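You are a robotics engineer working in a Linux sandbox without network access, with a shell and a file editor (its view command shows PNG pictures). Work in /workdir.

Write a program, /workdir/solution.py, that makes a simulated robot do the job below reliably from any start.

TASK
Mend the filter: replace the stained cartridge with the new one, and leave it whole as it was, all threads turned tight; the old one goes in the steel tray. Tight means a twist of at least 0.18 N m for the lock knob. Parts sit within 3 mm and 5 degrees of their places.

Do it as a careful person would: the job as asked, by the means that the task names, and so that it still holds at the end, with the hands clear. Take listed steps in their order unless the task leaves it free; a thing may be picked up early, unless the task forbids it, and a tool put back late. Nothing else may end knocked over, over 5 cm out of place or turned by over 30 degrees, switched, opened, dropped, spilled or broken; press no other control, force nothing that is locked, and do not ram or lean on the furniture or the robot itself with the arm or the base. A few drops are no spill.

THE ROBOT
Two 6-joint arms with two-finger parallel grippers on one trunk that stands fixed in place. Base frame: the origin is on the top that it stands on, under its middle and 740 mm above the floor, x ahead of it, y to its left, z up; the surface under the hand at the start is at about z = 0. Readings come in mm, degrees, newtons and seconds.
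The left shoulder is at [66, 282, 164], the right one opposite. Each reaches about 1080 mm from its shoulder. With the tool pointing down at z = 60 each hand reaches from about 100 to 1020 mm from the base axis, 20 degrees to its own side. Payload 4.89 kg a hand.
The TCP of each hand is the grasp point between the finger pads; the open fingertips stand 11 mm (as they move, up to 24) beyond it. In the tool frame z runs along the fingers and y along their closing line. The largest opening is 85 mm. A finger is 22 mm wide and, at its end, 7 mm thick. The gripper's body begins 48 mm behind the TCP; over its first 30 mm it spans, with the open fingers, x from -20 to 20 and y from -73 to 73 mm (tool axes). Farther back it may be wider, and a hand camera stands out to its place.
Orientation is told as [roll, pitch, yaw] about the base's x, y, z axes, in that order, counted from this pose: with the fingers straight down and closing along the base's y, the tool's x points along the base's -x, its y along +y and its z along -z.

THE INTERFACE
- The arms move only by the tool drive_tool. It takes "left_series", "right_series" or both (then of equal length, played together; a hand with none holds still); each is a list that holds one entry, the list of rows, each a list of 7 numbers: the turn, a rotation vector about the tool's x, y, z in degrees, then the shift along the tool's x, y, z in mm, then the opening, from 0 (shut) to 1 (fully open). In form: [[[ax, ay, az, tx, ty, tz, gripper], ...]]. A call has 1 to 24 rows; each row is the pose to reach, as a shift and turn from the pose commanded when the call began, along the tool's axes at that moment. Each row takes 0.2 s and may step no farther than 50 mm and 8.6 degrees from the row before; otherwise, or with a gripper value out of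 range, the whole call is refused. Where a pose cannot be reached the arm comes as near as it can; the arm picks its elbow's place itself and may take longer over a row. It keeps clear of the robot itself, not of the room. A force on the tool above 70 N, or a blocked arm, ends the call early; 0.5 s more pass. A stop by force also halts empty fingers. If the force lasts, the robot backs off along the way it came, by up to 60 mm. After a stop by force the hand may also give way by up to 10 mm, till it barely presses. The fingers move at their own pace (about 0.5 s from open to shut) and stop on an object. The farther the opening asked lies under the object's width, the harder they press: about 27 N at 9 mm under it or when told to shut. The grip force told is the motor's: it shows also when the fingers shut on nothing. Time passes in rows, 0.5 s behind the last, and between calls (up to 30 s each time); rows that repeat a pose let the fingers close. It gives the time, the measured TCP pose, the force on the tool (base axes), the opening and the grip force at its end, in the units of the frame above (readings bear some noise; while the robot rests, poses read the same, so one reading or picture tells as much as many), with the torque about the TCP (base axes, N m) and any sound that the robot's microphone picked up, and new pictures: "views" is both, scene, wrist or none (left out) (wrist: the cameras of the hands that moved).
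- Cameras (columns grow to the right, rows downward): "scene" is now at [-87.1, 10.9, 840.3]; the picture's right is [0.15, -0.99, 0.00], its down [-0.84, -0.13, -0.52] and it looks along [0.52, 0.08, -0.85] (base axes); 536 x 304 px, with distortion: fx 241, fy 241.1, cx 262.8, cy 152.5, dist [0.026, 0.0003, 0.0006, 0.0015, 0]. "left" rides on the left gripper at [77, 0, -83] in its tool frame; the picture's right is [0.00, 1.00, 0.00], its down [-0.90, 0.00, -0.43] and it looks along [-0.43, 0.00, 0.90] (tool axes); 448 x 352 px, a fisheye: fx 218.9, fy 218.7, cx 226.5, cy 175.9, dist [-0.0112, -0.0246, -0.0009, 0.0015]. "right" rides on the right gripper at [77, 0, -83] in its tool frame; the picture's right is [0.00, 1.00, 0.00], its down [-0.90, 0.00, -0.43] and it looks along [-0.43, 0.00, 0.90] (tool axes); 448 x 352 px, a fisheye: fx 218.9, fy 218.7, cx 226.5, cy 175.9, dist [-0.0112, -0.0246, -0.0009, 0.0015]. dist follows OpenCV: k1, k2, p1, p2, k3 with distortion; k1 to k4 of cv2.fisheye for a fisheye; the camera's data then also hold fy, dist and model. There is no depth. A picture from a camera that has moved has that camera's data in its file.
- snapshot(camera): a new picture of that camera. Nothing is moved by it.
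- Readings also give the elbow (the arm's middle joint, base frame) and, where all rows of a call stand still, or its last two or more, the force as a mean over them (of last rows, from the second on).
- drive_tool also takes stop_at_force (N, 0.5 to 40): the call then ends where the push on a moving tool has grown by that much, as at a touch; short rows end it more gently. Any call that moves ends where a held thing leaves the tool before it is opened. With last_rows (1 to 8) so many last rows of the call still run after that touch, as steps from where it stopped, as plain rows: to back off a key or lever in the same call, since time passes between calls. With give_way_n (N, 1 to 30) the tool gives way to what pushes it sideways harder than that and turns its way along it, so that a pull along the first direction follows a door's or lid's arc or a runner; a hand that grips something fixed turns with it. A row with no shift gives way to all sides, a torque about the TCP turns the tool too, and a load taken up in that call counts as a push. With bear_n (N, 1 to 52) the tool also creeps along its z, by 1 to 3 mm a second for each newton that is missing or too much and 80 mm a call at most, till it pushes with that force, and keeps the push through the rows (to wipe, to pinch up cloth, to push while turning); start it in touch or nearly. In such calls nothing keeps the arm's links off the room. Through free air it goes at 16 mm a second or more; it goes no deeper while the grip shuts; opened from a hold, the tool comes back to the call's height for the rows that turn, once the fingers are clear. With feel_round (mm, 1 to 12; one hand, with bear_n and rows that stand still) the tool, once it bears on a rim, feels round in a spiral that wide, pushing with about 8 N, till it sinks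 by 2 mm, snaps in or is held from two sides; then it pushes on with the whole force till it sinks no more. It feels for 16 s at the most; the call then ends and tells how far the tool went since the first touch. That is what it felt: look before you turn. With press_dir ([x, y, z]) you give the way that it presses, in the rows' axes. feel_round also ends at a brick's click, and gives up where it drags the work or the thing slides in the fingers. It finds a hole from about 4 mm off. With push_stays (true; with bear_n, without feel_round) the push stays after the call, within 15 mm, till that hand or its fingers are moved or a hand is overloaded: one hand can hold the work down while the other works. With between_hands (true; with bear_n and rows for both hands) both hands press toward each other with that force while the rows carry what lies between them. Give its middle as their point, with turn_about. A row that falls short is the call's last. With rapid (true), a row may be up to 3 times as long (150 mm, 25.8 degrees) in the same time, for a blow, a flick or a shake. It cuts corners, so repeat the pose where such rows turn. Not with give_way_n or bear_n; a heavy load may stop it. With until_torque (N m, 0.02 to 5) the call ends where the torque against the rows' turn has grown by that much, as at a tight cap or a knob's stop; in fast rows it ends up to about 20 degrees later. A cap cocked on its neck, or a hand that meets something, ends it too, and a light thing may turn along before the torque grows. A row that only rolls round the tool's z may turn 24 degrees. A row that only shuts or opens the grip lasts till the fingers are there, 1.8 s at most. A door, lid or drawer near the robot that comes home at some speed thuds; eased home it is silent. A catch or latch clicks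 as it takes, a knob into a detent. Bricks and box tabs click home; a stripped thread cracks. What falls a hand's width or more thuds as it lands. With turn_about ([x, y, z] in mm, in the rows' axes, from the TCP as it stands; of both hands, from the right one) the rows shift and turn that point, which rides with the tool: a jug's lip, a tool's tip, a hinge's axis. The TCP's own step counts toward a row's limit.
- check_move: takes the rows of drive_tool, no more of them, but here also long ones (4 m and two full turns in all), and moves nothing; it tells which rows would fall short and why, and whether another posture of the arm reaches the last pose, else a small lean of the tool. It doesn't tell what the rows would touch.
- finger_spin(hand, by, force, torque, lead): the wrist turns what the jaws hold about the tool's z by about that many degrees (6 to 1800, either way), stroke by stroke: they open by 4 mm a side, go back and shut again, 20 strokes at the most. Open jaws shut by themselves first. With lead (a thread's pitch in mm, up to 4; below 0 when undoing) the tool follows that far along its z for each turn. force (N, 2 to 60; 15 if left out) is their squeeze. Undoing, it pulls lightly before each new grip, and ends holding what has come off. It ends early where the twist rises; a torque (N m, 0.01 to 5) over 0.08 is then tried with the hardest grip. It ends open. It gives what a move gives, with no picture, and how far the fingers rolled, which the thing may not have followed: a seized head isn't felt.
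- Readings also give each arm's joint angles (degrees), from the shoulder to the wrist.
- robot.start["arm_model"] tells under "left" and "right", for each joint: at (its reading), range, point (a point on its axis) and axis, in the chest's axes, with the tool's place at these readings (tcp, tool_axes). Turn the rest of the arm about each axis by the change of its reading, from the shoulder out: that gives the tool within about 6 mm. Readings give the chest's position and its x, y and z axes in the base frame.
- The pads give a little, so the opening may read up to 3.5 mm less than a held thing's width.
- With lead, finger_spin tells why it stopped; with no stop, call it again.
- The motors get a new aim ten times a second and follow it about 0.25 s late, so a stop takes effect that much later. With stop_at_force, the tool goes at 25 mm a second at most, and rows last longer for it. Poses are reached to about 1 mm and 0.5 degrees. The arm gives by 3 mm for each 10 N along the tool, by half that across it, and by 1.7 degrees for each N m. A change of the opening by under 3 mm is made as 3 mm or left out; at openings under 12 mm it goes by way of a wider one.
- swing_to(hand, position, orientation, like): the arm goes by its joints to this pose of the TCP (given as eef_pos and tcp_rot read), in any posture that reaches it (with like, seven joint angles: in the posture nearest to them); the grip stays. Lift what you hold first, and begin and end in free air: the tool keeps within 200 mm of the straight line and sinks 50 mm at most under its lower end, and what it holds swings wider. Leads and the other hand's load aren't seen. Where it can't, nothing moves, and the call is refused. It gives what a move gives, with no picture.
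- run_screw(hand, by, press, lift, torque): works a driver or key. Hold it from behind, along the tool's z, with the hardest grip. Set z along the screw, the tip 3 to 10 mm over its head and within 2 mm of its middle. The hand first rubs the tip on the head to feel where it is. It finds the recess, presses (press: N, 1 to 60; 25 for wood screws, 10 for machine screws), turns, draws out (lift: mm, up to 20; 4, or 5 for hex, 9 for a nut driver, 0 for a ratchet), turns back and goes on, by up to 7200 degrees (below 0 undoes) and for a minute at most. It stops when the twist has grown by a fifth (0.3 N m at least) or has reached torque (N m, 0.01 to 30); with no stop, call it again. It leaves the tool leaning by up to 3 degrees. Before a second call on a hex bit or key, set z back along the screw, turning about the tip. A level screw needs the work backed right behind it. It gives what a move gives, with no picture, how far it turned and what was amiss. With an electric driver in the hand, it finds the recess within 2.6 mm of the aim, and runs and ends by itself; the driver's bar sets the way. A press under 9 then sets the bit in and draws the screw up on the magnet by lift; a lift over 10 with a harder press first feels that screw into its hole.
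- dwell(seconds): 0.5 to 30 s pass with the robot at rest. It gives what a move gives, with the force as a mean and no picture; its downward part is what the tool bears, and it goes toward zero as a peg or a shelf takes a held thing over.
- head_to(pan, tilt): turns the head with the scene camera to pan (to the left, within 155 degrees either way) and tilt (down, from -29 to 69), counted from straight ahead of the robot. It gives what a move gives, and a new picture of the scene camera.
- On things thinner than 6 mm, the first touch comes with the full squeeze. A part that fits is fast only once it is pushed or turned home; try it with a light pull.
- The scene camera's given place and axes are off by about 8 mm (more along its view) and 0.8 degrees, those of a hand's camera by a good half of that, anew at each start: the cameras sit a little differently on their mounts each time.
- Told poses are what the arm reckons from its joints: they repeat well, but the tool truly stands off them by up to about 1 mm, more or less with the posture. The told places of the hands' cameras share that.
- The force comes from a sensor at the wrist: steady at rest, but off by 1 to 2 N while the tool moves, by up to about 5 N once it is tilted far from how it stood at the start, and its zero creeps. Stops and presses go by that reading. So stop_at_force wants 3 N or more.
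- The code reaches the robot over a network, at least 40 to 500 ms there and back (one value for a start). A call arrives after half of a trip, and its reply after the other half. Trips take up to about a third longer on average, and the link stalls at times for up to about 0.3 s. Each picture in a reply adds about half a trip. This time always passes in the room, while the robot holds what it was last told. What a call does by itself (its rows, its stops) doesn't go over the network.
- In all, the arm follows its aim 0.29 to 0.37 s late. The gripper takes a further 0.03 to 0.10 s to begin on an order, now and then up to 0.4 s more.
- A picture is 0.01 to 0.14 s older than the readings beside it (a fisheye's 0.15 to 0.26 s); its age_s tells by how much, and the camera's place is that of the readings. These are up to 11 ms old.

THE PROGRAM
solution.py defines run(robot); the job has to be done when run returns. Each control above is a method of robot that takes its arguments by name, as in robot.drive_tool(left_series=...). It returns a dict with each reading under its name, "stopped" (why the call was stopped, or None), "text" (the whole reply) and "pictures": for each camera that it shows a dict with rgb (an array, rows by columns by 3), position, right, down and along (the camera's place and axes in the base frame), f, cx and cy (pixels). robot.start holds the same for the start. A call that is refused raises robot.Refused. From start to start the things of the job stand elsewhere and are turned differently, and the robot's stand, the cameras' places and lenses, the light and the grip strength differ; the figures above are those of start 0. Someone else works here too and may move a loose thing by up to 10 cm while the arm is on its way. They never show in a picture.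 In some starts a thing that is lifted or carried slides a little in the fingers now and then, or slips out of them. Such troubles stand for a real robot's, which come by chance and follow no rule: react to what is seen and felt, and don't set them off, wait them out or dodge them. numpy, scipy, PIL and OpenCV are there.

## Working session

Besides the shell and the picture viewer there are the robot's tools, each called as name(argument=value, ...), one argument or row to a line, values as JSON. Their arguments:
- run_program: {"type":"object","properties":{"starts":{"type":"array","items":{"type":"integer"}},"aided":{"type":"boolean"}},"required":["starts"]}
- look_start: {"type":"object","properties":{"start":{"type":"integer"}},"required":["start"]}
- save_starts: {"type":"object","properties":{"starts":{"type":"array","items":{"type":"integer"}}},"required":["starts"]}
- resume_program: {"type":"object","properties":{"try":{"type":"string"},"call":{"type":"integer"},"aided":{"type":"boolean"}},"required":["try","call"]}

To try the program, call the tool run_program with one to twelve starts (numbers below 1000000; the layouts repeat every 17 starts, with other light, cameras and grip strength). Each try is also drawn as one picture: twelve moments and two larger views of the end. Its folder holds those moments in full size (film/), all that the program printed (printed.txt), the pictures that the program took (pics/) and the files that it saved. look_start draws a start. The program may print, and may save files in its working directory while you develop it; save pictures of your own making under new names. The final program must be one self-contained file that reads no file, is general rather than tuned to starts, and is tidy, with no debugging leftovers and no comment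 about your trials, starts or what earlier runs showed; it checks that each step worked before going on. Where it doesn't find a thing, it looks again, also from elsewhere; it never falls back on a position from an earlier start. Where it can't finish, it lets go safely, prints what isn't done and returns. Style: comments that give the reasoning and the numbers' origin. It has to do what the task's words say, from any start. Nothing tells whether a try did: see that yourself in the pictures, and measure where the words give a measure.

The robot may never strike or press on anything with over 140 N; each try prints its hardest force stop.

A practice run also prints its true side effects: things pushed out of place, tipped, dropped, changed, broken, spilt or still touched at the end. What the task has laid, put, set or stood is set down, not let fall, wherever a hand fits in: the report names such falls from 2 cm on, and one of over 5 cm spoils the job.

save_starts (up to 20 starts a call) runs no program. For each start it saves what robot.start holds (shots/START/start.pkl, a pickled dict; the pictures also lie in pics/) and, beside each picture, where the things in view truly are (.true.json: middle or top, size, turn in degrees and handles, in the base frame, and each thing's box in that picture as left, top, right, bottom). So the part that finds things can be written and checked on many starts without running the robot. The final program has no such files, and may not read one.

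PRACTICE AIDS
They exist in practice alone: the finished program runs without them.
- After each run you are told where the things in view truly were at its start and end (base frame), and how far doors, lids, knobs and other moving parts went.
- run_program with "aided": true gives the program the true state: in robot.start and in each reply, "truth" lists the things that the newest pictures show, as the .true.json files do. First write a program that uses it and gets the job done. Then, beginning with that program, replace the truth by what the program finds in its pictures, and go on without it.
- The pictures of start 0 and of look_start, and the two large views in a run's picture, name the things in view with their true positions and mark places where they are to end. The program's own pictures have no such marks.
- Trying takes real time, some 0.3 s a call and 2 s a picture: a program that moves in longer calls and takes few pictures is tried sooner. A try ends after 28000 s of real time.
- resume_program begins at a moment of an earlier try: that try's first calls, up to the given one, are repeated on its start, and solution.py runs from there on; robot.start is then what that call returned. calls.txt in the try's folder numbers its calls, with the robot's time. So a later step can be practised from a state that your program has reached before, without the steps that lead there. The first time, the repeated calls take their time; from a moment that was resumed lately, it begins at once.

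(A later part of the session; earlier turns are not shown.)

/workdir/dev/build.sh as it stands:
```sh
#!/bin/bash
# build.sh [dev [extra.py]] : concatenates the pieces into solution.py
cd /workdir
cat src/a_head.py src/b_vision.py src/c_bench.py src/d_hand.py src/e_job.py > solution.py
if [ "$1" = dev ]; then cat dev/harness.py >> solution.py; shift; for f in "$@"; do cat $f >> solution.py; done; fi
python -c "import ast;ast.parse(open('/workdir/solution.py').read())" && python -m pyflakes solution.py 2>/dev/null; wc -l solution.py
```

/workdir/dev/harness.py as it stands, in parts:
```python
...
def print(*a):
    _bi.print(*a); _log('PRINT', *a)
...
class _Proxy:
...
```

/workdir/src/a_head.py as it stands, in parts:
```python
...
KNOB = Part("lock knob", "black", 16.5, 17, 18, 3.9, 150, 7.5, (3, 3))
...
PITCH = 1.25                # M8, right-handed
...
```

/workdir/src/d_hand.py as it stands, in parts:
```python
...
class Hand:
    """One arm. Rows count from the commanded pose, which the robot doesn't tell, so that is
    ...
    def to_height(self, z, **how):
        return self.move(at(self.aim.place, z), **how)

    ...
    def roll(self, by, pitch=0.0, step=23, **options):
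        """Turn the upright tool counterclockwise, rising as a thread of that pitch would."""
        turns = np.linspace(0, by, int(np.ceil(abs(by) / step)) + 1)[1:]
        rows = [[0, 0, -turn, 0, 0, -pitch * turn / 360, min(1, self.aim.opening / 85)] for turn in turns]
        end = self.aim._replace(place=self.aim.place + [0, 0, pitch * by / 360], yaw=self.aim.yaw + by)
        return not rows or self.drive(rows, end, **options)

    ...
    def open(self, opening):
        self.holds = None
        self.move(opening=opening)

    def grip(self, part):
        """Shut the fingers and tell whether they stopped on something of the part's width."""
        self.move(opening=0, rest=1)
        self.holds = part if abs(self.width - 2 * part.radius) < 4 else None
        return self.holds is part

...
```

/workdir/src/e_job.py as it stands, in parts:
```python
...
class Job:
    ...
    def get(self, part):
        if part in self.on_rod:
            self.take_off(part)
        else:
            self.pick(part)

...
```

```bash
cd /workdir && grep -n -B8 -A12 "left the tool" runs/018_start0/log.txt | cut -c1-230; echo; grep "install\|## \|discard\|find_tray" runs/018_start6/log.txt | grep -v "regrip\|PIC\|locate\|can_reach" | sed 's/ r=\[[^]]*,\([^]]*\)\]/ y=\1/' | cut -c1-170 | tail -125
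```

```text
170- 116 remove/get/take_off/grip_on_rod/travel t=223.1 p=[355.2, 69.8, 240.0] r=[-0.1, 0.2, 3.0] F=[-1.2, -0.7, 0.8] M=0.01 w=52.5  
171- 117 remove/get/take_off/grip_on_rod/touch/lower t=227.9 p=[355.2, 70.1, 140.8] r=[-0.1, 0.1, 2.9] F=[-0.1, -0.4, 0.7] M=0.01 w=52.5  
172- 118 remove/get/take_off/grip_on_rod/touch/lower t=229.2 p=[355.5, 70.2, 136.3] r=[-0.1, 0.1, 2.9] F=[0.1, -0.8, 1.0] M=0.01 w=52.5  
173- 119 remove/get/take_off/grip_on_rod/grip t=230.6 p=[355.6, 69.9, 136.6] r=[-0.2, 0.1, 2.9] F=[-0.3, -0.8, 1.1] M=0.01 w=30.0  
174- 120 remove/get/take_off t=234.3 p=[355.2, 70.2, 211.2] r=[-0.2, 0.1, 2.9] F=[-0.3, -0.8, 0.1] M=-0.02 w=30.0  ['heard: pop']
175- 121 remove/park/plan/can_reach every row is in reach
176-   # plan [sealing collar [ 189.4  -140.09    0.  ] [0]] -> Pose([ 189.4  -140.09   29.18],3,0,52)
177- 122 remove/park/set_down/travel t=237.3 p=[189.1, -140.0, 211.4] r=[0.0, 0.1, 3.0] F=[0.0, -0.3, 0.6] M=0.0 w=29.2  
178: 123 remove/park/set_down/lower t=243.5 p=[189.2, -140.2, 72.0] r=[0.1, 0.1, 3.0] F=[-0.7, -0.5, 1.2] M=0.01 w=0.0 stopped in row 15 (left hand): the held thing left the tool; the commanded pose is now the measured one 
179-PRINT Trying again: the sealing collar slipped out of the fingers.
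180- 124 let_go/open t=244.7 p=[189.1, -140.2, 71.9] r=[0.1, 0.1, 3.0] F=[-0.8, -0.2, 1.2] M=0.01 w=21.8  
181- 125 let_go t=246.2 p=[189.1, -140.5, 240.5] r=[0.0, 0.1, 3.0] F=[-0.2, -0.7, 0.1] M=0.0 w=21.8  
182- 126 feel_for/travel t=248.2 p=[355.0, 69.4, 240.0] r=[-0.2, 0.2, 3.0] F=[-0.4, -0.3, 0.3] M=-0.02 w=15.9  
183- 127 feel_for/touch/lower t=252.4 p=[355.2, 69.2, 153.1] r=[0.1, 0.1, 3.0] F=[-0.8, -0.4, 1.3] M=0.01 w=15.9  
184- 128 feel_for/touch/lower t=255.0 p=[355.4, 70.0, 141.3] r=[0.0, 0.0, 3.0] F=[-0.3, -0.7, 0.7] M=0.01 w=15.9  
185- 129 feel_for t=256.3 p=[354.8, 69.9, 240.4] r=[0.0, 0.0, 3.0] F=[-0.2, -1.2, -0.4] M=-0.01 w=15.9  
186-   ## feel_for [sealing collar] nan None
187- 130 remove/get/pick/locate/look_from/travel t=257.3 p=[355.0, 70.0, 257.9] r=[0.0, 0.0, 3.0] F=[-0.7, -0.4, 0.2] M=-0.01 w=15.9  
188- 131 remove/get/pick/locate/look_from/travel t=259.2 p=[189.0, -139.9, 258.0] r=[0.1, -0.1, 0.1] F=[0.3, -0.3, 0.6] M=0.0 w=85.1  
189- 132 remove/get/pick/locate/look_from/look/picture t=260.2 p=[189.3, -140.4, 258.1] r=[-0.1, 0.1, 0.1] F=[0.1, -0.2, 0.5] M=-0.01 w=85.1  
190-   PIC 18_remove-get-pick-locate new:[388, -69, 38] filter:[175, 100, 63] sealing:[192, -142, 9] lock:[230, -30, 9] stained:[355, 70, 70]

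 160 discard/set_down/travel t=350.4 p=[276.0, 294.7, 268.1] y= -3.1 F=[0.0, -0.1, -0.8] M=0.0 w=53.9  
 161 discard/set_down/lower t=357.8 p=[275.6, 295.5, 103.2] y= -3.1 F=[-0.1, -0.4, -0.5] M=0.02 w=53.9  
 162 discard/set_down t=358.9 p=[275.6, 295.5, 103.3] y= -3.1 F=[-0.2, -0.3, -0.3] M=0.02 w=53.9  
 163 discard/set_down/touch/lower t=360.0 p=[275.4, 295.3, 94.7] y= -3.1 F=[-0.4, -0.1, -0.7] M=-0.02 w=53.9  
 164 discard/set_down/touch/lower t=361.9 p=[275.8, 295.5, 90.9] y= -3.1 F=[0.4, -0.1, 0.8] M=0.01 w=53.9 TOUCH 
 165 discard/set_down/open t=363.2 p=[275.8, 295.4, 90.9] y= -3.1 F=[0.0, -0.3, 0.5] M=0.01 w=76.3  
 166 discard/set_down t=364.2 p=[275.4, 295.3, 127.0] y= -3.1 F=[0.3, -0.1, 0.3] M=-0.01 w=76.3  
 167 discard/set_down/look/picture t=365.3 p=[275.4, 295.3, 127.2] y= -3.1 F=[0.3, 0.0, 0.1] M=-0.02 w=76.3  
 168 discard/look_from/travel t=367.5 p=[275.1, 295.3, 390.2] y= -3.1 F=[-0.6, 0.1, -0.1] M=-0.02 w=76.3  
 169 discard/look_from/travel t=369.0 p=[315.4, 204.8, 390.1] y= -0.1 F=[-0.6, -0.2, 0.5] M=-0.01 w=85.2  
 170 discard/look_from/look/picture t=370.0 p=[315.4, 205.1, 390.2] y= -0.2 F=[-0.7, 0.1, 0.6] M=-0.01 w=85.2  
 171 discard/look_from/travel t=371.7 p=[327.5, 383.4, 390.3] y= -0.2 F=[0.3, -0.2, 0.6] M=0.0 w=85.2  
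 172 discard/look_from/look/picture t=372.8 p=[327.4, 384.0, 390.1] y= -0.2 F=[0.2, -0.3, 0.3] M=-0.01 w=85.2  
   # find_tray [[] False] -> [0.65 [273.61 290.31] 10]
 176 install/pick/close_in/travel t=380.0 p=[202.3, -8.0, 240.3] y= -2.9 F=[-0.1, 0.7, 0.9] M=0.01 w=76.3  
 177 install/pick/close_in/lower t=385.5 p=[202.4, -8.2, 122.7] y= -2.9 F=[0.0, 0.8, 0.6] M=0.02 w=76.3  
 178 install/pick/close_in/look/picture t=386.5 p=[202.4, -8.2, 122.8] y= -2.8 F=[0.3, 0.7, 0.3] M=0.02 w=76.3  
 179 install/pick/close_in t=387.8 p=[203.1, -9.1, 122.9] y= -2.8 F=[0.2, 0.8, 0.3] M=0.02 w=76.3  
 180 install/pick/close_in t=390.1 p=[203.1, -9.1, 86.9] y= -2.9 F=[-0.2, 0.4, 0.4] M=0.0 w=76.3  
 181 install/pick/close_in/grip t=391.7 p=[203.0, -9.2, 87.2] y= -2.9 F=[0.0, 0.4, 0.5] M=0.0 w=53.6  
 182 install/pick/close_in/look/picture t=392.7 p=[203.0, -9.2, 87.2] y= -2.9 F=[0.0, 0.2, 0.5] M=0.0 w=53.6  
   ## close_in [new cartridge Pose([202.01  -8.35  87.  ],-3,0,76)] 0.05 True
 183 install/pick t=394.7 p=[202.8, -9.0, 268.7] y= -2.9 F=[0.3, -0.3, -0.7] M=-0.02 w=53.6  
 184 install/hold_over_rod/travel t=396.4 p=[354.4, 70.4, 269.1] y= -2.9 F=[0.0, 0.0, -0.6] M=0.0 w=53.6  
 185 install/hold_over_rod/picture t=397.4 p=[354.3, 70.2, 269.2] y= -2.9 F=[-0.2, -0.2, -0.7] M=0.0 w=53.6  
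 186 install/hold_over_rod/lower t=398.9 p=[354.9, 70.2, 256.1] y= -2.9 F=[0.4, 0.0, -0.6] M=0.0 w=53.6  
 187 install/hold_over_rod/settle t=400.0 p=[354.9, 70.2, 256.2] y= -2.9 F=[0.4, -0.4, -0.4] M=0.0 w=53.6  
 188 install/slide_down/lower t=406.2 p=[354.6, 69.8, 122.9] y= -2.9 F=[0.1, 0.1, 0.0] M=0.04 w=53.6  
 189 install/slide_down/touch/lower t=407.8 p=[354.9, 70.0, 119.2] y= -2.9 F=[-0.6, 1.0, 3.4] M=0.0 w=53.6  
 190 install/open t=409.1 p=[354.7, 69.8, 117.9] y= -2.9 F=[0.0, -0.2, 0.7] M=-0.01 w=76.0  
 191 install/feel_for/travel t=410.5 p=[354.4, 69.8, 240.1] y= -2.9 F=[0.4, 0.4, -0.5] M=-0.02 w=76.0  
 192 install/feel_for/travel t=411.9 p=[354.5, 69.7, 240.0] y= -2.9 F=[0.5, 0.4, -0.7] M=-0.01 w=15.5  
 193 install/feel_for/touch/lower t=417.0 p=[354.6, 69.9, 135.0] y= -2.9 F=[0.6, 0.1, 0.2] M=0.01 w=15.5  
 194 install/feel_for/touch/lower t=418.8 p=[354.6, 69.8, 130.9] y= -2.9 F=[0.4, 0.3, 1.4] M=0.01 w=15.5 TOUCH 
 195 install/feel_for t=420.3 p=[353.9, 70.4, 240.2] y= -2.9 F=[0.3, 0.2, 0.1] M=-0.03 w=15.5  
   ## feel_for [new cartridge] -0.10 None
 200 install/pick/close_in/travel t=426.7 p=[267.6, -119.1, 240.4] y= -2.8 F=[0.3, 0.4, 0.6] M=0.02 w=52.1  
 201 install/pick/close_in/lower t=434.6 p=[267.9, -119.1, 65.3] y= -2.8 F=[0.2, -0.1, 0.3] M=0.02 w=52.1  
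 202 install/pick/close_in/look/picture t=435.6 p=[267.9, -119.1, 65.4] y= -2.8 F=[0.4, 0.3, 0.3] M=0.01 w=52.1  
 203 install/pick/close_in t=436.9 p=[268.5, -119.6, 65.2] y= -2.8 F=[0.4, 0.0, 0.8] M=0.03 w=52.1  
 204 install/pick/close_in t=439.2 p=[268.3, -119.8, 29.0] y= -2.8 F=[0.6, 0.2, 0.1] M=0.02 w=52.1  
 205 install/pick/close_in/grip t=440.6 p=[268.4, -119.8, 29.3] y= -2.8 F=[0.2, 0.1, 1.2] M=0.02 w=30.1  
 206 install/pick/close_in/look/picture t=441.7 p=[268.4, -119.8, 29.3] y= -2.8 F=[0.2, 0.3, 1.4] M=0.02 w=30.1  
   ## close_in [sealing collar Pose([ 267.12 -119.24   29.18],-3,0,52)] 0.20 True
 207 install/pick t=443.7 p=[268.1, -119.5, 211.9] y= -2.8 F=[0.5, 0.4, 0.1] M=-0.01 w=30.1  
 208 install/hold_over_rod/travel t=445.5 p=[353.7, 69.9, 210.9] y= -2.9 F=[0.0, 0.0, 0.4] M=0.01 w=30.1  
 209 install/hold_over_rod/picture t=446.6 p=[354.0, 69.8, 210.9] y= -2.9 F=[0.1, -0.1, 0.3] M=0.02 w=30.1  
 210 install/hold_over_rod/lower t=448.1 p=[354.2, 69.7, 197.8] y= -2.9 F=[0.1, 0.3, 0.5] M=-0.01 w=30.1  
 211 install/hold_over_rod/settle t=449.1 p=[354.8, 70.4, 198.3] y= -2.9 F=[0.2, 0.6, 0.5] M=0.01 w=30.1  
 212 install/slide_down/lower t=452.2 p=[354.9, 70.1, 142.4] y= -2.9 F=[0.7, -0.3, 0.6] M=0.0 w=30.1  
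 213 install/slide_down/touch/lower t=453.3 p=[354.8, 70.2, 142.3] y= -2.9 F=[0.7, -0.5, 0.7] M=0.0 w=30.1  
 214 install/slide_down/touch/lower t=455.4 p=[354.8, 70.0, 137.9] y= -2.9 F=[0.7, 0.0, 0.7] M=0.01 w=30.1 TOUCH 
 215 install/snap_home/bear t=459.0 p=[354.8, 70.2, 134.8] y= -3.0 F=[-5.2, 4.2, 26.8] M=-0.03 w=30.1  ['heard: snap']
 216 install/snap_home t=460.1 p=[354.8, 70.2, 134.8] y= -2.9 F=[0.1, 0.4, 3.5] M=-0.02 w=30.1  
 217 install/open t=461.3 p=[354.8, 70.3, 133.6] y= -2.9 F=[0.3, 0.2, 0.5] M=-0.01 w=52.1  
 218 install/feel_for/travel t=462.8 p=[354.7, 70.2, 237.5] y= -2.9 F=[0.4, 0.6, -0.2] M=-0.03 w=52.1  
 219 install/feel_for/travel t=464.5 p=[354.6, 70.3, 239.0] y= -2.9 F=[0.1, 0.4, 0.1] M=-0.01 w=16.1  
 220 install/feel_for/touch/lower t=468.7 p=[354.4, 70.4, 152.4] y= -2.9 F=[0.7, 0.2, 1.2] M=0.02 w=16.1  
 221 install/feel_for/touch/lower t=470.4 p=[354.5, 70.3, 149.3] y= -2.9 F=[1.0, 0.1, 2.0] M=0.02 w=16.1 TOUCH 
 222 install/feel_for t=471.8 p=[354.4, 70.0, 240.1] y= -2.9 F=[0.5, 0.2, 0.1] M=-0.01 w=16.1  
   ## feel_for [sealing collar] 0.30 None
 227 install/pick/close_in/travel t=479.0 p=[158.8, 126.1, 240.8] y= -2.8 F=[0.8, 0.3, 0.5] M=0.0 w=64.5  
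 228 install/pick/close_in/lower t=482.8 p=[158.8, 125.7, 169.3] y= -2.7 F=[0.0, 0.6, 0.5] M=0.01 w=64.5  
 229 install/pick/close_in/look/picture t=483.8 p=[158.8, 125.7, 169.4] y= -2.7 F=[-0.1, 0.7, 0.3] M=0.0 w=64.5  
 230 install/pick/close_in t=485.1 p=[158.0, 125.0, 169.2] y= -2.7 F=[0.3, 0.6, 0.4] M=0.02 w=64.5  
 231 install/pick/close_in t=487.4 p=[157.0, 124.6, 132.9] y= -2.7 F=[0.4, 0.1, 0.5] M=0.0 w=64.5  
 232 install/pick/close_in/grip t=488.8 p=[157.5, 125.1, 133.2] y= -3.0 F=[0.2, 0.2, 0.7] M=0.01 w=41.9  
 233 install/pick/close_in/look/picture t=489.9 p=[157.5, 125.1, 133.2] y= -3.0 F=[0.1, -0.1, 0.4] M=0.02 w=41.9  
   ## close_in [housing Pose([159.16 125.95 132.97],-3,0,64)] -0.04 True
 234 install/pick t=491.9 p=[157.5, 125.3, 314.6] y= -3.0 F=[0.8, 0.0, -1.1] M=-0.01 w=41.9  
 235 install/hold_over_rod/travel t=493.8 p=[355.1, 70.5, 314.9] y= -3.0 F=[1.0, -0.1, -0.8] M=0.01 w=41.9  
 236 install/hold_over_rod/picture t=494.8 p=[354.6, 70.7, 315.0] y= -3.0 F=[0.8, 0.2, -0.5] M=0.01 w=41.9  
 237 install/hold_over_rod/lower t=496.4 p=[354.3, 70.2, 302.2] y= -3.0 F=[0.7, 0.3, -0.5] M=0.01 w=41.9  
 238 install/hold_over_rod/settle t=497.4 p=[354.2, 70.3, 302.2] y= -3.0 F=[0.6, 0.4, -0.5] M=0.02 w=41.9  
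 239 install/slide_down/lower t=504.0 p=[354.5, 70.0, 161.0] y= -3.0 F=[0.8, 0.8, -0.5] M=0.02 w=41.9  
 240 install/slide_down/touch/lower t=505.0 p=[354.4, 70.1, 160.9] y= -3.0 F=[0.8, 0.7, -0.7] M=0.01 w=41.9  
 241 install/slide_down/touch/lower t=506.9 p=[354.1, 69.9, 157.0] y= -3.0 F=[0.0, 0.6, 1.0] M=0.03 w=41.9 TOUCH 
 242 install/open t=508.1 p=[354.1, 69.9, 157.0] y= -3.0 F=[-0.1, 0.5, 0.6] M=0.02 w=64.5  
 243 install/feel_for/travel t=509.6 p=[354.4, 69.9, 240.2] y= -3.0 F=[0.5, 0.1, 0.5] M=-0.04 w=64.5  
 244 install/feel_for/travel t=510.9 p=[354.5, 69.8, 240.2] y= -3.0 F=[0.8, 0.2, 0.2] M=-0.03 w=16.4  
 245 install/feel_for/touch/lower t=514.2 p=[354.6, 69.6, 178.7] y= -3.0 F=[1.0, 0.6, 0.5] M=0.02 w=16.4  
 246 install/feel_for/touch/lower t=516.2 p=[354.7, 69.7, 173.9] y= -3.0 F=[1.1, 0.3, 1.4] M=0.02 w=16.4 TOUCH 
 247 install/feel_for t=517.4 p=[354.6, 69.9, 240.7] y= -3.0 F=[0.6, 0.6, 0.5] M=0.0 w=16.4  
   ## feel_for [housing] -0.10 None
 252 install/pick/close_in/travel t=523.8 p=[387.4, -104.0, 240.4] y= 11.9 F=[0.7, 0.3, 1.3] M=0.03 w=54.9  
 253 install/pick/close_in/lower t=531.8 p=[387.2, -104.3, 62.7] y= 11.9 F=[1.3, -0.3, 0.8] M=0.02 w=54.9  
 254 install/pick/close_in/look/picture t=532.9 p=[387.2, -104.3, 62.9] y= 11.9 F=[1.1, 0.0, 0.9] M=0.03 w=54.9  
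 255 install/pick/close_in t=534.1 p=[388.5, -104.5, 61.7] y= 11.9 F=[1.6, -0.1, 1.0] M=0.01 w=54.9  
 256 install/pick/close_in t=536.4 p=[388.8, -104.8, 26.7] y= 11.9 F=[0.6, -0.1, 0.9] M=0.0 w=54.9  
 257 install/pick/close_in/grip t=537.9 p=[388.8, -104.8, 26.7] y= 11.9 F=[0.3, 0.0, 0.9] M=0.01 w=32.5  
 258 install/pick/close_in/look/picture t=538.9 p=[388.8, -104.8, 26.7] y= 11.9 F=[0.6, -0.1, 1.2] M=0.01 w=32.5  
   ## close_in [lock knob Pose([ 386.99 -104.41   26.  ],12,0,55)] 0.22 True
 259 install/pick t=540.9 p=[388.8, -104.8, 208.1] y= 11.9 F=[1.1, 0.3, 0.6] M=-0.03 w=32.5  
 260 install/hold_over_rod/travel t=542.5 p=[354.4, 69.7, 207.7] y= -2.9 F=[0.8, 0.1, 0.7] M=0.0 w=32.5  
 261 install/hold_over_rod/picture t=543.6 p=[354.6, 69.6, 207.6] y= -2.9 F=[0.7, -0.2, 0.6] M=0.0 w=32.5  
 262 install/hold_over_rod/lower t=545.1 p=[354.4, 69.7, 195.1] y= -2.9 F=[0.9, 0.2, 0.1] M=0.02 w=32.5  
 263 install/hold_over_rod/settle t=546.2 p=[354.9, 70.2, 195.0] y= -2.9 F=[0.0, 0.1, 0.2] M=0.0 w=32.5  
 264 install/slide_down/lower t=547.3 p=[354.8, 70.1, 187.7] y= -2.9 F=[1.1, 0.5, 0.7] M=0.03 w=32.5  
 265 install/slide_down/touch/lower t=548.4 p=[354.9, 70.0, 187.8] y= -2.9 F=[0.7, 0.6, 0.5] M=0.02 w=32.5  
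 266 install/slide_down/touch/lower t=550.1 p=[354.6, 70.4, 183.3] y= -2.9 F=[0.2, 0.2, 1.1] M=0.03 w=32.5 TOUCH 
 267 install/screw_on/start_thread/roll t=552.1 p=[354.6, 70.1, 183.3] y= 128.9 F=[1.2, 0.3, 0.8] M=-0.3 w=34.1  
 268 install/screw_on/start_thread/touch/lower t=553.5 p=[354.6, 70.1, 183.3] y= 129.1 F=[1.3, 0.5, 1.2] M=-0.17 w=34.1 TOUCH 
 269 install/screw_on/start_thread t=554.6 p=[354.6, 70.1, 183.3] y= 129.2 F=[1.5, 0.7, 0.6] M=-0.1 w=33.5  
 270 install/screw_on/start_thread/roll t=560.2 p=[354.6, 70.3, 182.1] y= 165.2 F=[0.6, 0.7, 3.2] M=0.02 w=33.5  
 271 install/screw_on/start_thread/pull t=561.2 p=[354.6, 70.3, 182.1] y= 165.2 F=[1.9, -0.1, -5.1] M=-0.04 w=33.5  
 272 install/screw_on/start_thread/pull t=562.3 p=[354.6, 70.3, 182.1] y= 165.3 F=[0.3, 1.0, 0.1] M=-0.04 w=33.5  
 276 install/screw_on/roll t=575.5 p=[354.8, 70.0, 180.6] y= 165.2 F=[0.2, -0.1, 0.2] M=0.04 w=33.5  
 280 install/screw_on/roll t=587.7 p=[354.7, 70.0, 179.5] y= 165.0 F=[0.8, -0.1, 0.8] M=0.04 w=33.5  
 284 install/screw_on/roll t=600.0 p=[354.8, 70.3, 178.3] y= 165.0 F=[1.0, 0.5, 0.5] M=0.04 w=33.5  
 288 install/screw_on/roll t=612.2 p=[354.6, 70.0, 177.4] y= 165.1 F=[0.3, -0.4, 0.6] M=0.04 w=33.5  
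 292 install/screw_on/roll t=626.6 p=[354.6, 70.1, 176.0] y= 165.2 F=[0.6, 0.1, 0.9] M=0.03 w=33.5  
 296 install/screw_on/roll t=637.5 p=[354.5, 70.3, 175.0] y= -92.0 F=[1.7, 0.0, 0.8] M=-0.07 w=33.5 stopped in row 19 (left hand): the torque grew by the amount asked; th
 300 install/screw_on/tighten/roll t=643.8 p=[354.5, 70.2, 175.0] y= 23.0 F=[0.7, -1.2, 1.1] M=0.17 w=32.5  
 301 install/screw_on/tighten/roll t=644.8 p=[354.5, 70.2, 175.0] y= 18.2 F=[-0.6, 0.9, 1.8] M=0.24 w=32.5  
 302 install/screw_on/tighten/roll t=645.9 p=[354.5, 70.2, 175.0] y= 13.1 F=[-1.0, 2.8, 3.7] M=0.33 w=32.5  
 303 install/screw_on/tighten/roll t=646.9 p=[354.5, 70.2, 174.9] y= 8.4 F=[0.8, -1.6, 0.3] M=0.2 w=32.5  
 304 install/screw_on/tighten/roll t=647.9 p=[354.5, 70.2, 174.9] y= 3.5 F=[-0.3, 1.1, 2.0] M=0.47 w=32.5  
   ## tighten [] 0.47 True
 305 install/open t=649.2 p=[354.5, 70.2, 174.8] y= 2.8 F=[0.7, 0.6, 1.2] M=0.01 w=55.5  
 306 install/feel_for/travel t=650.5 p=[354.4, 70.5, 240.3] y= 2.8 F=[1.3, 0.0, 1.3] M=0.01 w=55.5  
 307 install/feel_for/travel t=652.1 p=[354.4, 70.4, 240.1] y= -2.2 F=[0.8, 0.4, 0.6] M=0.01 w=15.5  
 308 install/feel_for/touch/lower t=654.8 p=[354.2, 70.0, 196.5] y= -2.2 F=[0.4, -0.1, 1.3] M=0.04 w=15.5  
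 309 install/feel_for/touch/lower t=656.8 p=[354.3, 70.2, 191.9] y= -2.2 F=[0.9, -0.5, 1.1] M=0.02 w=15.5 TOUCH 
 310 install/feel_for t=658.0 p=[354.0, 70.2, 240.2] y= -2.2 F=[1.0, -0.2, 0.4] M=-0.01 w=15.5  
   ## feel_for [lock knob] -0.10 None
```

```bash
cd /workdir; grep -l "until_torque\|tight" runs/0{0,1}*/solution.py | head -20; for r in 009 010 011 012; do echo == $r; ls runs/${r}_start0 | head -30 | tr '\n' ' '; tail -45 runs/${r}_start0/printed.txt | cut -c1-170 | grep -v "^$" | tail -32; done; grep "tighten\|screw_on/roll" runs/018_start0/log.txt | cut -c1-200
```

```text
runs/006_start0/solution.py
runs/010_start0/solution.py
runs/016_start0/solution.py
runs/017_start0/solution.py
runs/017_start5/solution.py
runs/017_start6/solution.py
runs/018_start0/solution.py
runs/018_start6/solution.py
== 009
calls.txt d0.pkl d1.pkl d2.pkl d3.pkl d4.pkl d5.pkl d6.pkl d7.pkl d8.pkl d9.pkl e0.pkl e1.pkl e2.pkl e3.pkl e4.pkl film film.png pics printed.txt solution.py    TRUE new cartridge [355.0, 70.0, 70.0] 161.0 0 [32.0, 107.0]
   TRUE new cartridge [355.0, 70.0, 70.0] 161.0 0 [32.0, 107.0]
grip   t=210.5 p=[221.2, 9.3, 29.2] rot=[0.1, -0.1, 0.0] F=[0.0, -0.9, 0.5] Mz=0.01 w=30.0 ff=26.9  
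over   t=214.5 p=[354.8, 70.5, 205.5] rot=[0.1, -0.1, 0.0] F=[-0.6, -0.5, 0.2] Mz=0.01 w=30.0 ff=26.6  
   TRUE sealing collar [355.0, 71.0, 185.0] -90.0 0 [176.0, 194.0]
in     t=218.5 p=[355.2, 70.0, 137.7] rot=[0.1, -0.1, 0.0] F=[-1.0, -1.1, 1.2] Mz=-0.01 w=30.0 ff=26.9 TOUCH 
   TRUE sealing collar [355.0, 70.0, 118.0] -90.0 0 [108.0, 127.0]
push   t=219.9 p=[355.2, 70.0, 137.7] rot=[0.1, -0.1, 0.0] F=[-0.8, -1.0, 1.6] Mz=-0.01 w=30.0 ff=26.9 TOUCH 
   TRUE sealing collar [355.0, 70.0, 118.0] -90.0 0 [108.0, 127.0]
   TRUE new cartridge [355.0, 70.0, 70.0] 161.0 0 [32.0, 107.0]
push   t=221.5 p=[355.2, 69.9, 137.7] rot=[0.1, -0.1, 0.0] F=[-0.5, -0.9, 1.5] Mz=-0.01 w=30.0 ff=26.2 TOUCH 
   TRUE sealing collar [355.0, 70.0, 118.0] -90.0 0 [108.0, 127.0]
   TRUE new cartridge [355.0, 70.0, 70.0] 161.0 0 [32.0, 107.0]
push   t=223.1 p=[355.2, 69.9, 137.7] rot=[0.1, -0.1, 0.0] F=[-0.8, -1.0, 1.7] Mz=0.0 w=30.0 ff=26.7 TOUCH 
   TRUE sealing collar [355.0, 70.0, 118.0] -90.0 0 [108.0, 127.0]
   TRUE new cartridge [355.0, 70.0, 70.0] 161.0 0 [32.0, 107.0]
push   t=224.7 p=[355.1, 70.2, 137.7] rot=[0.1, -0.1, 0.0] F=[-0.5, -1.4, 1.6] Mz=-0.01 w=30.0 ff=27.4 TOUCH 
   TRUE sealing collar [355.0, 70.0, 118.0] -90.0 0 [108.0, 127.0]
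   TRUE new cartridge [355.0, 70.0, 70.0] 161.0 0 [32.0, 107.0]
open   t=226.0 p=[354.9, 70.9, 137.6] rot=[0.1, -0.1, 0.0] F=[-0.9, -1.0, 1.1] Mz=-0.01 w=54.8 ff=0.0  
   TRUE sealing collar [355.0, 70.0, 118.0] -90.0 0 [109.0, 127.0]
grip   t=232.2 p=[241.1, 170.3, 133.3] rot=[0.1, -0.1, 0.0] F=[-0.7, -0.9, 0.6] Mz=0.02 w=42.2 ff=26.4  
over   t=236.5 p=[354.6, 70.3, 314.9] rot=[0.1, -0.1, 0.0] F=[-0.8, -0.5, -0.4] Mz=0.01 w=42.2 ff=26.5  
   TRUE filter housing [354.0, 70.0, 244.0] -90.0 0 [181.0, 307.0]
in     t=244.0 p=[355.2, 70.0, 157.4] rot=[0.1, -0.1, 0.0] F=[-0.9, -0.1, 2.0] Mz=0.0 w=42.2 ff=26.2 TOUCH 
   TRUE filter housing [355.0, 70.0, 87.0] -90.0 0 [24.0, 150.0]
   TRUE filter housing [355.0, 70.0, 87.0] -90.0 0 [24.0, 150.0]
grip   t=252.5 p=[250.4, -59.4, 26.3] rot=[0.1, -0.1, 0.0] F=[-0.8, -0.4, 1.0] Mz=0.01 w=33.7 ff=26.8  
over   t=258.5 p=[355.0, 70.1, 205.9] rot=[-0.2, -0.1, 127.0] F=[-0.8, -0.9, 0.0] Mz=-0.01 w=33.7 ff=26.4  
   TRUE lock knob [355.0, 70.0, 189.0] -9.0 2 [179.0, 199.0]
in     t=260.6 p=[354.8, 70.0, 182.5] rot=[-0.2, -0.2, 127.0] F=[-1.4, -1.0, 1.5] Mz=0.01 w=33.3 ff=26.5 TOUCH 
   TRUE lock knob [355.0, 70.0, 166.0] -10.0 0 [157.0, 175.0]
== 010
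calls.txt f0.pkl f1.pkl f2.pkl f3.pkl f4.pkl f5.pkl f6.pkl film film.png pics printed.txt solution.py left_moment: [0.11, -0.04, 0.01]
left_grip_width: 46.2
left_finger_force: 0.0
left_joint angles: [32.8, -1.9, 0.0, 118.0, 116.1, 89.9, -86.4]
left_elbow: [44.0, 422.0, 589.1]
right_eef_pos: [399.5, -419.8, 400.4]
right_tcp_rot: [0.1, 0.1, 0.1]
right_contact_force: [0.0, -0.3, -0.1]
right_moment: [0.06, -0.01, -0.01]
right_grip_width: 85.1
right_finger_force: 0.1
right_joint angles: [-23.2, -23.5, 0.0, 100.4, 76.8, 90.0, -23.3]
right_elbow: [-92.9, -346.9, 553.9]
left joints allow a turn about the tool's z of: [80.0, -260.0]
chest position: [-0.0, 0.1, 164.0]
chest axes: [[1.0, 0.0, 0.0], [0.0, 1.0, 0.0], [0.0, 0.0, 1.0]]
head pan, tilt: [8.6, 58.6]
Traceback (most recent call last):
  File "solution.py", line 87, in run
    a.go(g=46); a.roll(m+100-a.yaw); a.go(g=0,tag='grip')
    ~~~~^^^^^^
  File "solution.py", line 51, in go
    return s.play(poses+[poses[-1]]*hold,tag,**kw)
           ~~~~~~^^^^^^^^^^^^^^^^^^^^^^^^^^^^^^^^^
  File "solution.py", line 42, in play
    s.sync(); print(r['text']); raise Short()
                                ^^^^^^^^^^^^^
<run_path>.Short
== 011
calls.txt film film.png g.pkl pics printed.txt solution.py 127.3 -32.94324701058214
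pre    t=326.8 p=[355.0, 70.2, 174.2] rot=[-0.1, -0.2, -72.8] F=[-0.8, 0.8, 0.3] Mz=0.04 w=32.9 ff=26.3  
-78.7 -78.6 0.01 32.9 None ['left_mean force: [-0.13, -0.18, 0.4]']
-84.7 -84.8 0.0 32.9 None ['left_mean force: [-0.35, -0.46, 0.25]']
-90.7 -90.6 0.01 32.9 None ['left_mean force: [-0.39, -0.27, 0.42]']
-96.7 -96.9 0.02 32.9 None ['left_mean force: [-0.38, 0.17, 0.51]']
-102.7 -102.6 0.0 32.9 None ['left_mean force: [-0.3, -0.22, 0.39]']
-108.7 -108.7 0.01 32.9 None ['left_mean force: [-0.46, -0.01, 0.91]']
-114.7 -114.6 0.05 32.9 None ['left_mean force: [-0.1, -0.26, 0.25]']
-120.7 -120.4 0.07 32.9 None ['left_mean force: [-0.57, -0.42, -0.16]']
-126.7 -126.6 0.16 32.9 None ['left_mean force: [-0.06, -0.75, 0.32]']
-132.7 -132.5 0.21 32.6 None ['left_mean force: [-0.1, -0.38, 0.03]']
-138.7 -138.4 0.26 32.6 None ['left_mean force: [-0.34, -0.66, 1.14]']
-144.7 -144.1 0.35 32.6 None ['left_mean force: [-0.42, -0.35, 0.84]']
-150.7 -150.2 0.42 32.6 None ['left_mean force: [-0.48, -0.8, 0.83]']
-156.7 -155.9 0.64 32.6 None ['left_mean force: [-0.45, -1.04, 0.74]']
   TRUE lock knob [355.0, 70.0, 159.0] -46.0 0 [150.0, 168.0]
== 012
calls.txt film film.png g.pkl pics printed.txt solution.py push   t=220.1 p=[355.0, 70.0, 137.2] rot=[0.1, -0.1, 0.0] F=[-1.1, -0.8, 3.3] Mz=0.0 w=29.6 ff=25.3  
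push   t=221.6 p=[355.1, 69.9, 137.2] rot=[0.1, -0.1, 0.0] F=[-1.7, -0.5, 5.8] Mz=0.0 w=29.6 ff=25.5  
push   t=223.2 p=[355.1, 69.8, 137.2] rot=[0.1, -0.1, 0.0] F=[-2.0, -0.2, 8.5] Mz=0.0 w=29.6 ff=25.4  
push   t=224.7 p=[355.1, 69.7, 137.1] rot=[0.1, -0.1, 0.0] F=[-2.6, 0.5, 11.0] Mz=0.0 w=29.6 ff=25.3  
push   t=226.3 p=[355.1, 69.7, 137.1] rot=[0.1, -0.1, 0.0] F=[-3.7, 1.3, 13.5] Mz=0.0 w=29.6 ff=25.5  
push   t=227.8 p=[355.1, 69.6, 137.0] rot=[0.1, -0.2, 0.0] F=[-4.1, 1.1, 15.9] Mz=0.0 w=29.6 ff=25.6  
push   t=229.4 p=[355.3, 69.5, 136.5] rot=[0.1, -0.2, 0.0] F=[-3.5, 1.6, 16.6] Mz=-0.03 w=29.2 ff=25.4  
push   t=230.9 p=[355.4, 69.5, 136.1] rot=[0.1, -0.2, 0.0] F=[-4.2, 1.9, 18.4] Mz=-0.01 w=29.2 ff=25.9  
push   t=232.5 p=[354.9, 69.7, 135.0] rot=[0.1, -0.1, -0.1] F=[-5.0, 2.4, 18.9] Mz=-0.03 w=29.2 ff=25.0  ['heard: snap']
push   t=234.1 p=[354.9, 69.7, 135.0] rot=[0.1, -0.1, -0.1] F=[-5.1, 2.3, 21.8] Mz=-0.04 w=29.2 ff=24.8  
push   t=235.6 p=[354.9, 69.7, 135.0] rot=[0.1, -0.2, -0.1] F=[-5.5, 2.8, 24.8] Mz=-0.03 w=29.2 ff=25.2  
push   t=237.2 p=[354.9, 69.7, 135.0] rot=[0.0, -0.2, 0.0] F=[-6.3, 3.0, 27.2] Mz=-0.03 w=29.2 ff=25.4  
   TRUE sealing collar [355.0, 70.0, 116.0] -78.0 0 [107.0, 125.0]
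   TRUE new cartridge [355.0, 70.0, 70.0] 161.0 0 [32.0, 107.0]
relax  t=238.3 p=[354.9, 69.8, 135.0] rot=[0.1, -0.1, 0.0] F=[-0.3, -1.0, 1.9] Mz=-0.03 w=29.2 ff=25.1  
pull   t=239.8 p=[355.0, 69.8, 135.0] rot=[0.1, -0.1, 0.0] F=[-0.3, -1.0, -2.1] Mz=-0.03 w=29.2 ff=24.3  
pull   t=241.4 p=[355.0, 69.8, 135.0] rot=[0.1, -0.1, -0.1] F=[-0.2, -0.9, -5.4] Mz=-0.03 w=29.2 ff=25.3  
pull   t=242.9 p=[355.0, 69.8, 135.0] rot=[0.1, -0.1, 0.0] F=[-0.1, -0.7, -8.7] Mz=-0.03 w=29.2 ff=24.8  
pull   t=244.5 p=[355.0, 69.8, 135.1] rot=[0.1, -0.1, 0.0] F=[0.1, -0.9, -12.2] Mz=-0.02 w=29.2 ff=25.1  
   TRUE sealing collar [355.0, 70.0, 116.0] -77.0 0 [107.0, 125.0]
   TRUE new cartridge [355.0, 70.0, 70.0] 161.0 0 [32.0, 107.0]
 278 install/screw_on/roll t=538.2 p=[354.6, 70.0, 178.2] r=[0.1, 0.0, 164.9] F=[-0.2, 0.4, -0.2] M=0.02 w=34.0  
 282 install/screw_on/roll t=550.7 p=[354.8, 70.0, 177.2] r=[0.1, 0.0, 164.9] F=[-0.5, 0.0, -0.1] M=0.03 w=34.0  
 286 install/screw_on/roll t=564.9 p=[354.8, 69.9, 176.0] r=[0.1, -0.1, 164.9] F=[-0.5, 0.5, -0.1] M=0.03 w=34.0  
 290 install/screw_on/roll t=576.9 p=[354.8, 70.2, 174.9] r=[0.2, 0.0, 165.1] F=[-0.4, -0.5, 0.1] M=0.04 w=34.0  
 294 install/screw_on/roll t=589.4 p=[355.0, 70.1, 174.2] r=[-0.1, 0.0, 165.0] F=[-0.8, -0.3, 0.0] M=0.05 w=34.0  
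 298 install/screw_on/roll t=600.8 p=[355.2, 69.8, 173.5] r=[0.2, -0.1, -39.1] F=[0.2, 1.1, 0.2] M=-0.03 w=34.0 stopped in row 14 (left hand): the torque grew by the amount asked; the commanded pose i
 299 install/screw_on/tighten/regrip_knob/open t=602.4 p=[355.2, 69.8, 173.4] r=[0.2, -0.1, -39.0] F=[-0.5, 0.6, -0.1] M=0.0 w=46.2  
 300 install/screw_on/tighten/regrip_knob/roll t=603.8 p=[355.2, 69.7, 173.3] r=[0.0, 0.2, 27.3] F=[-0.9, -0.1, -0.3] M=0.0 w=46.6  
 301 install/screw_on/tighten/regrip_knob/grip t=605.1 p=[355.1, 69.9, 173.4] r=[0.0, 0.2, 27.3] F=[-0.9, -0.1, -0.3] M=-0.02 w=33.7  
 302 install/screw_on/tighten/roll t=606.1 p=[355.2, 69.9, 173.4] r=[0.0, 0.2, 22.4] F=[-0.7, -0.3, 0.0] M=0.03 w=33.7  
 303 install/screw_on/tighten/roll t=607.0 p=[355.1, 69.9, 173.4] r=[0.0, 0.1, 17.4] F=[-0.7, 0.4, 0.4] M=0.02 w=33.7  
 304 install/screw_on/tighten/roll t=608.0 p=[355.1, 69.9, 173.4] r=[0.0, 0.1, 12.4] F=[-1.1, -0.2, 0.3] M=0.02 w=33.7  
 305 install/screw_on/tighten/roll t=609.0 p=[355.1, 69.9, 173.4] r=[0.0, 0.1, 7.3] F=[0.2, -0.8, -0.5] M=0.04 w=33.7  
 306 install/screw_on/tighten/roll t=609.9 p=[355.1, 69.9, 173.4] r=[0.0, 0.1, 2.2] F=[-0.7, 0.6, 0.7] M=0.04 w=33.7  
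 307 install/screw_on/tighten/roll t=610.9 p=[355.1, 69.9, 173.5] r=[-0.1, 0.1, -2.7] F=[-0.2, 0.5, 0.2] M=0.04 w=33.7  
 308 install/screw_on/tighten/roll t=611.8 p=[355.1, 69.9, 173.5] r=[-0.2, 0.1, -7.8] F=[-0.8, 0.2, 0.0] M=0.04 w=33.7  
 309 install/screw_on/tighten/roll t=612.8 p=[355.1, 69.9, 173.5] r=[-0.1, 0.1, -12.6] F=[-0.5, -0.6, -0.6] M=0.02 w=33.7  
 310 install/screw_on/tighten/roll t=613.7 p=[355.1, 69.9, 173.5] r=[-0.1, 0.1, -17.5] F=[-1.0, 0.2, 0.1] M=0.02 w=33.7  
 311 install/screw_on/tighten/roll t=614.7 p=[355.1, 70.0, 173.5] r=[-0.1, 0.1, -22.5] F=[-1.0, 0.7, 0.8] M=0.02 w=33.3  
 312 install/screw_on/tighten/roll t=615.6 p=[355.0, 70.0, 173.5] r=[-0.1, 0.1, -27.5] F=[-0.7, -0.7, -0.1] M=0.01 w=33.3  
 313 install/screw_on/tighten/roll t=616.6 p=[355.0, 70.0, 173.5] r=[-0.1, 0.1, -32.5] F=[-0.5, -0.1, -0.4] M=0.04 w=33.3  
 314 install/screw_on/tighten/roll t=617.6 p=[355.0, 70.0, 173.5] r=[-0.1, 0.0, -37.5] F=[-0.9, 0.1, -0.2] M=0.05 w=33.3  
 315 install/screw_on/tighten/roll t=618.6 p=[355.0, 70.0, 173.5] r=[-0.1, 0.0, -42.5] F=[-0.5, -0.6, -0.5] M=0.13 w=33.3  
 316 install/screw_on/tighten/roll t=619.6 p=[355.0, 70.0, 173.4] r=[-0.1, 0.0, -47.5] F=[-0.6, 0.1, -0.2] M=0.02 w=33.3  
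 317 install/screw_on/tighten/roll t=620.5 p=[355.0, 70.0, 173.4] r=[0.0, 0.0, -52.3] F=[-0.3, -0.6, -0.3] M=0.2 w=33.3  
 318 install/screw_on/tighten/roll t=621.5 p=[355.0, 70.1, 173.5] r=[0.0, 0.0, -57.4] F=[-0.2, -0.2, -0.5] M=0.15 w=32.9  
 319 install/screw_on/tighten/roll t=622.4 p=[355.0, 70.1, 173.5] r=[0.0, 0.0, -62.4] F=[-0.9, 0.4, 2.4] M=0.26 w=32.6  
 320 install/screw_on/tighten/roll t=623.4 p=[355.0, 70.2, 173.5] r=[0.0, 0.0, -67.1] F=[-0.7, 0.1, 0.0] M=0.31 w=32.6  
 321 install/screw_on/tighten/roll t=624.3 p=[355.0, 70.2, 173.5] r=[0.0, 0.0, -71.9] F=[-0.8, 0.3, 0.8] M=0.44 w=32.6  
   ## tighten [] 0.44 True
```

```bash
cd /workdir && cat > /tmp/x.py <<'EOF'
def run(robot):
    h = Hand(_Proxy(robot), "left")
    h.open(46); h.roll(100); h.grip(KNOB)
    for i in range(30):
        h.roll(-4, PITCH)
        a = h.twist
        r = robot.dwell(seconds=0.6)
        r2 = robot.snapshot(camera="left") if i % 3 == 0 else r
        k = [t['yaw'] for t in r2.get('truth') or [] if t['name'] == 'lock knob']
        _bi.print(i, round(h.yaw), a, r['left_moment'][2], r['left_grip_width'], k, [l for l in r['text'].split('\n') if 'mean' in l and 'left' in l], h.heard)
        if 'crack' in h.heard: break
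    h.open(50); h.to_height(240)
EOF
dev/build.sh dev /tmp/x.py
```

```text
1168 solution.py
```

resume_program(
  try="018_start6",
  call=305,
  aided=true,
)

```text
start 6: the program ran to its end; ended at 732 s after 75 calls; force stops 0; side effects: none; picture: runs/019_start6/film.png
truly, at the start (base frame, mm): new cartridge middle [427.0, -35.0, 38.0], turned 107.0 degrees; filter housing middle [355.0, 70.0, 87.0], turned -90.0 degrees; lock knob middle [355.0, 70.0, 159.0], turned -90.0 degrees; stained cartridge middle [355.0, 70.0, 70.0], turned -90.0 degrees; filter scrap top [278.0, 292.0, 4.0], turned -83.0 degrees; leaflet middle [603.0, 120.0, 133.0], turned -89.0 degrees
truly, at the end (base frame, mm): new cartridge middle [356.0, 70.0, 70.0], turned -148.0 degrees; filter housing middle [355.0, 70.0, 87.0], turned -90.0 degrees; lock knob middle [355.0, 70.0, 159.0], turned -158.0 degrees; stained cartridge middle [276.0, 295.0, 42.0], turned -90.0 degrees; filter scrap top [278.0, 292.0, 4.0], turned -83.0 degrees; leaflet middle [603.0, 120.0, 133.0], turned -89.0 degrees; steel tray middle [278.0, 292.0, 14.0], turned -83.0 degrees; leaflet middle [614.0, -520.0, 133.0], turned -90.0 degrees; enamel dish middle [415.0, -305.0, 25.0], turned -90.0 degrees; press frame middle [395.0, -520.0, 62.0], turned -90.0 degrees; cucumber piece middle [306.0, -305.0, 21.0], turned -90.0 degrees; cucumber piece middle [244.0, -305.0, 21.0], turned -90.0 degrees
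0 100 0.47 0.28 33.5 [-141.0] ['left_mean force: [0.05, 0.16, 0.88]'] 
1 96 0.47 0.12 34.1 [-141.0] ['left_mean force: [0.56, -0.28, 1.43]'] 
2 92 0.35 0.25 34.1 [-141.0] ['left_mean force: [0.8, -0.02, 1.18]'] 
3 88 0.32 -0.04 33.5 [-141.0] ['left_mean force: [0.55, 0.54, 1.61]'] 
4 83 0.25 0.07 33.5 [-142.0] ['left_mean force: [1.03, -0.1, 0.79]'] 
5 79 0.11 -0.19 32.9 [-142.0] ['left_mean force: [1.29, -0.82, -2.83]'] 
6 76 0.39 0.14 32.5 [-142.0] ['left_mean force: [-1.88, -3.11, -3.72]'] 
7 72 0.58 0.29 32.5 [-144.0] ['left_mean force: [0.45, -0.65, -3.41]'] 
8 68 0.62 0.37 32.5 [-148.0] ['left_mean force: [-1.21, -3.34, -6.16]'] 
9 64 0.71 0.44 32.5 [-150.0] ['left_mean force: [-1.61, -2.74, -6.51]'] 
10 60 0.7 0.37 32.9 [-153.0] ['left_mean force: [-0.27, -1.57, -6.71]'] 
11 56 0.58 0.26 33.2 [-154.0] ['left_mean force: [1.1, -0.7, -6.83]'] 
12 52 0.57 0.26 33.5 [-154.0] ['left_mean force: [1.42, -0.16, -7.15]'] 
13 48 0.5 0.23 33.5 [-154.0] ['left_mean force: [1.08, 0.19, -5.9]'] 
14 44 0.41 0.2 34.1 [-155.0] ['left_mean force: [1.3, 0.43, -6.45]'] 
15 40 0.36 0.08 33.5 [-155.0] ['left_mean force: [1.43, 0.11, -6.43]'] 
16 35 0.26 0.0 33.5 [-155.0] ['left_mean force: [1.4, -0.09, -6.33]'] 
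17 31 0.19 0.07 33.2 [-155.0] ['left_mean force: [0.65, -1.24, -6.54]'] 
18 28 0.29 0.09 32.5 [-155.0] ['left_mean force: [2.59, -0.15, -6.14]'] 
19 24 0.7 0.2 32.5 [-155.0] ['left_mean force: [2.87, -0.01, -7.14]'] 
20 20 0.64 0.25 32.9 [-156.0] ['left_mean force: [3.16, 0.8, -7.03]'] 
21 16 0.62 0.47 33.2 [-157.0] ['left_mean force: [0.55, -0.94, -7.12]'] 
22 12 0.52 0.24 33.5 [-157.0] ['left_mean force: [0.9, -0.96, -7.15]'] 
23 8 0.5 0.41 34.1 [-157.0] ['left_mean force: [3.34, -4.35, -7.45]'] 
24 4 0.41 0.36 34.1 [-157.0] ['left_mean force: [0.63, -0.46, -6.3]'] 
25 0 0.33 0.14 33.5 [-157.0] ['left_mean force: [2.77, -3.86, -7.28]'] 
26 -5 0.26 0.04 33.2 [-157.0] ['left_mean force: [3.59, -3.7, -7.37]'] 
27 -9 0.11 0.04 32.9 [-157.0] ['left_mean force: [0.12, -0.96, -6.62]'] 
28 -12 0.42 0.42 32.5 [-157.0] ['left_mean force: [1.59, -1.17, -6.02]'] 
29 -16 0.77 0.57 32.9 [-158.0] ['left_mean force: [0.31, -0.48, -6.07]']
```

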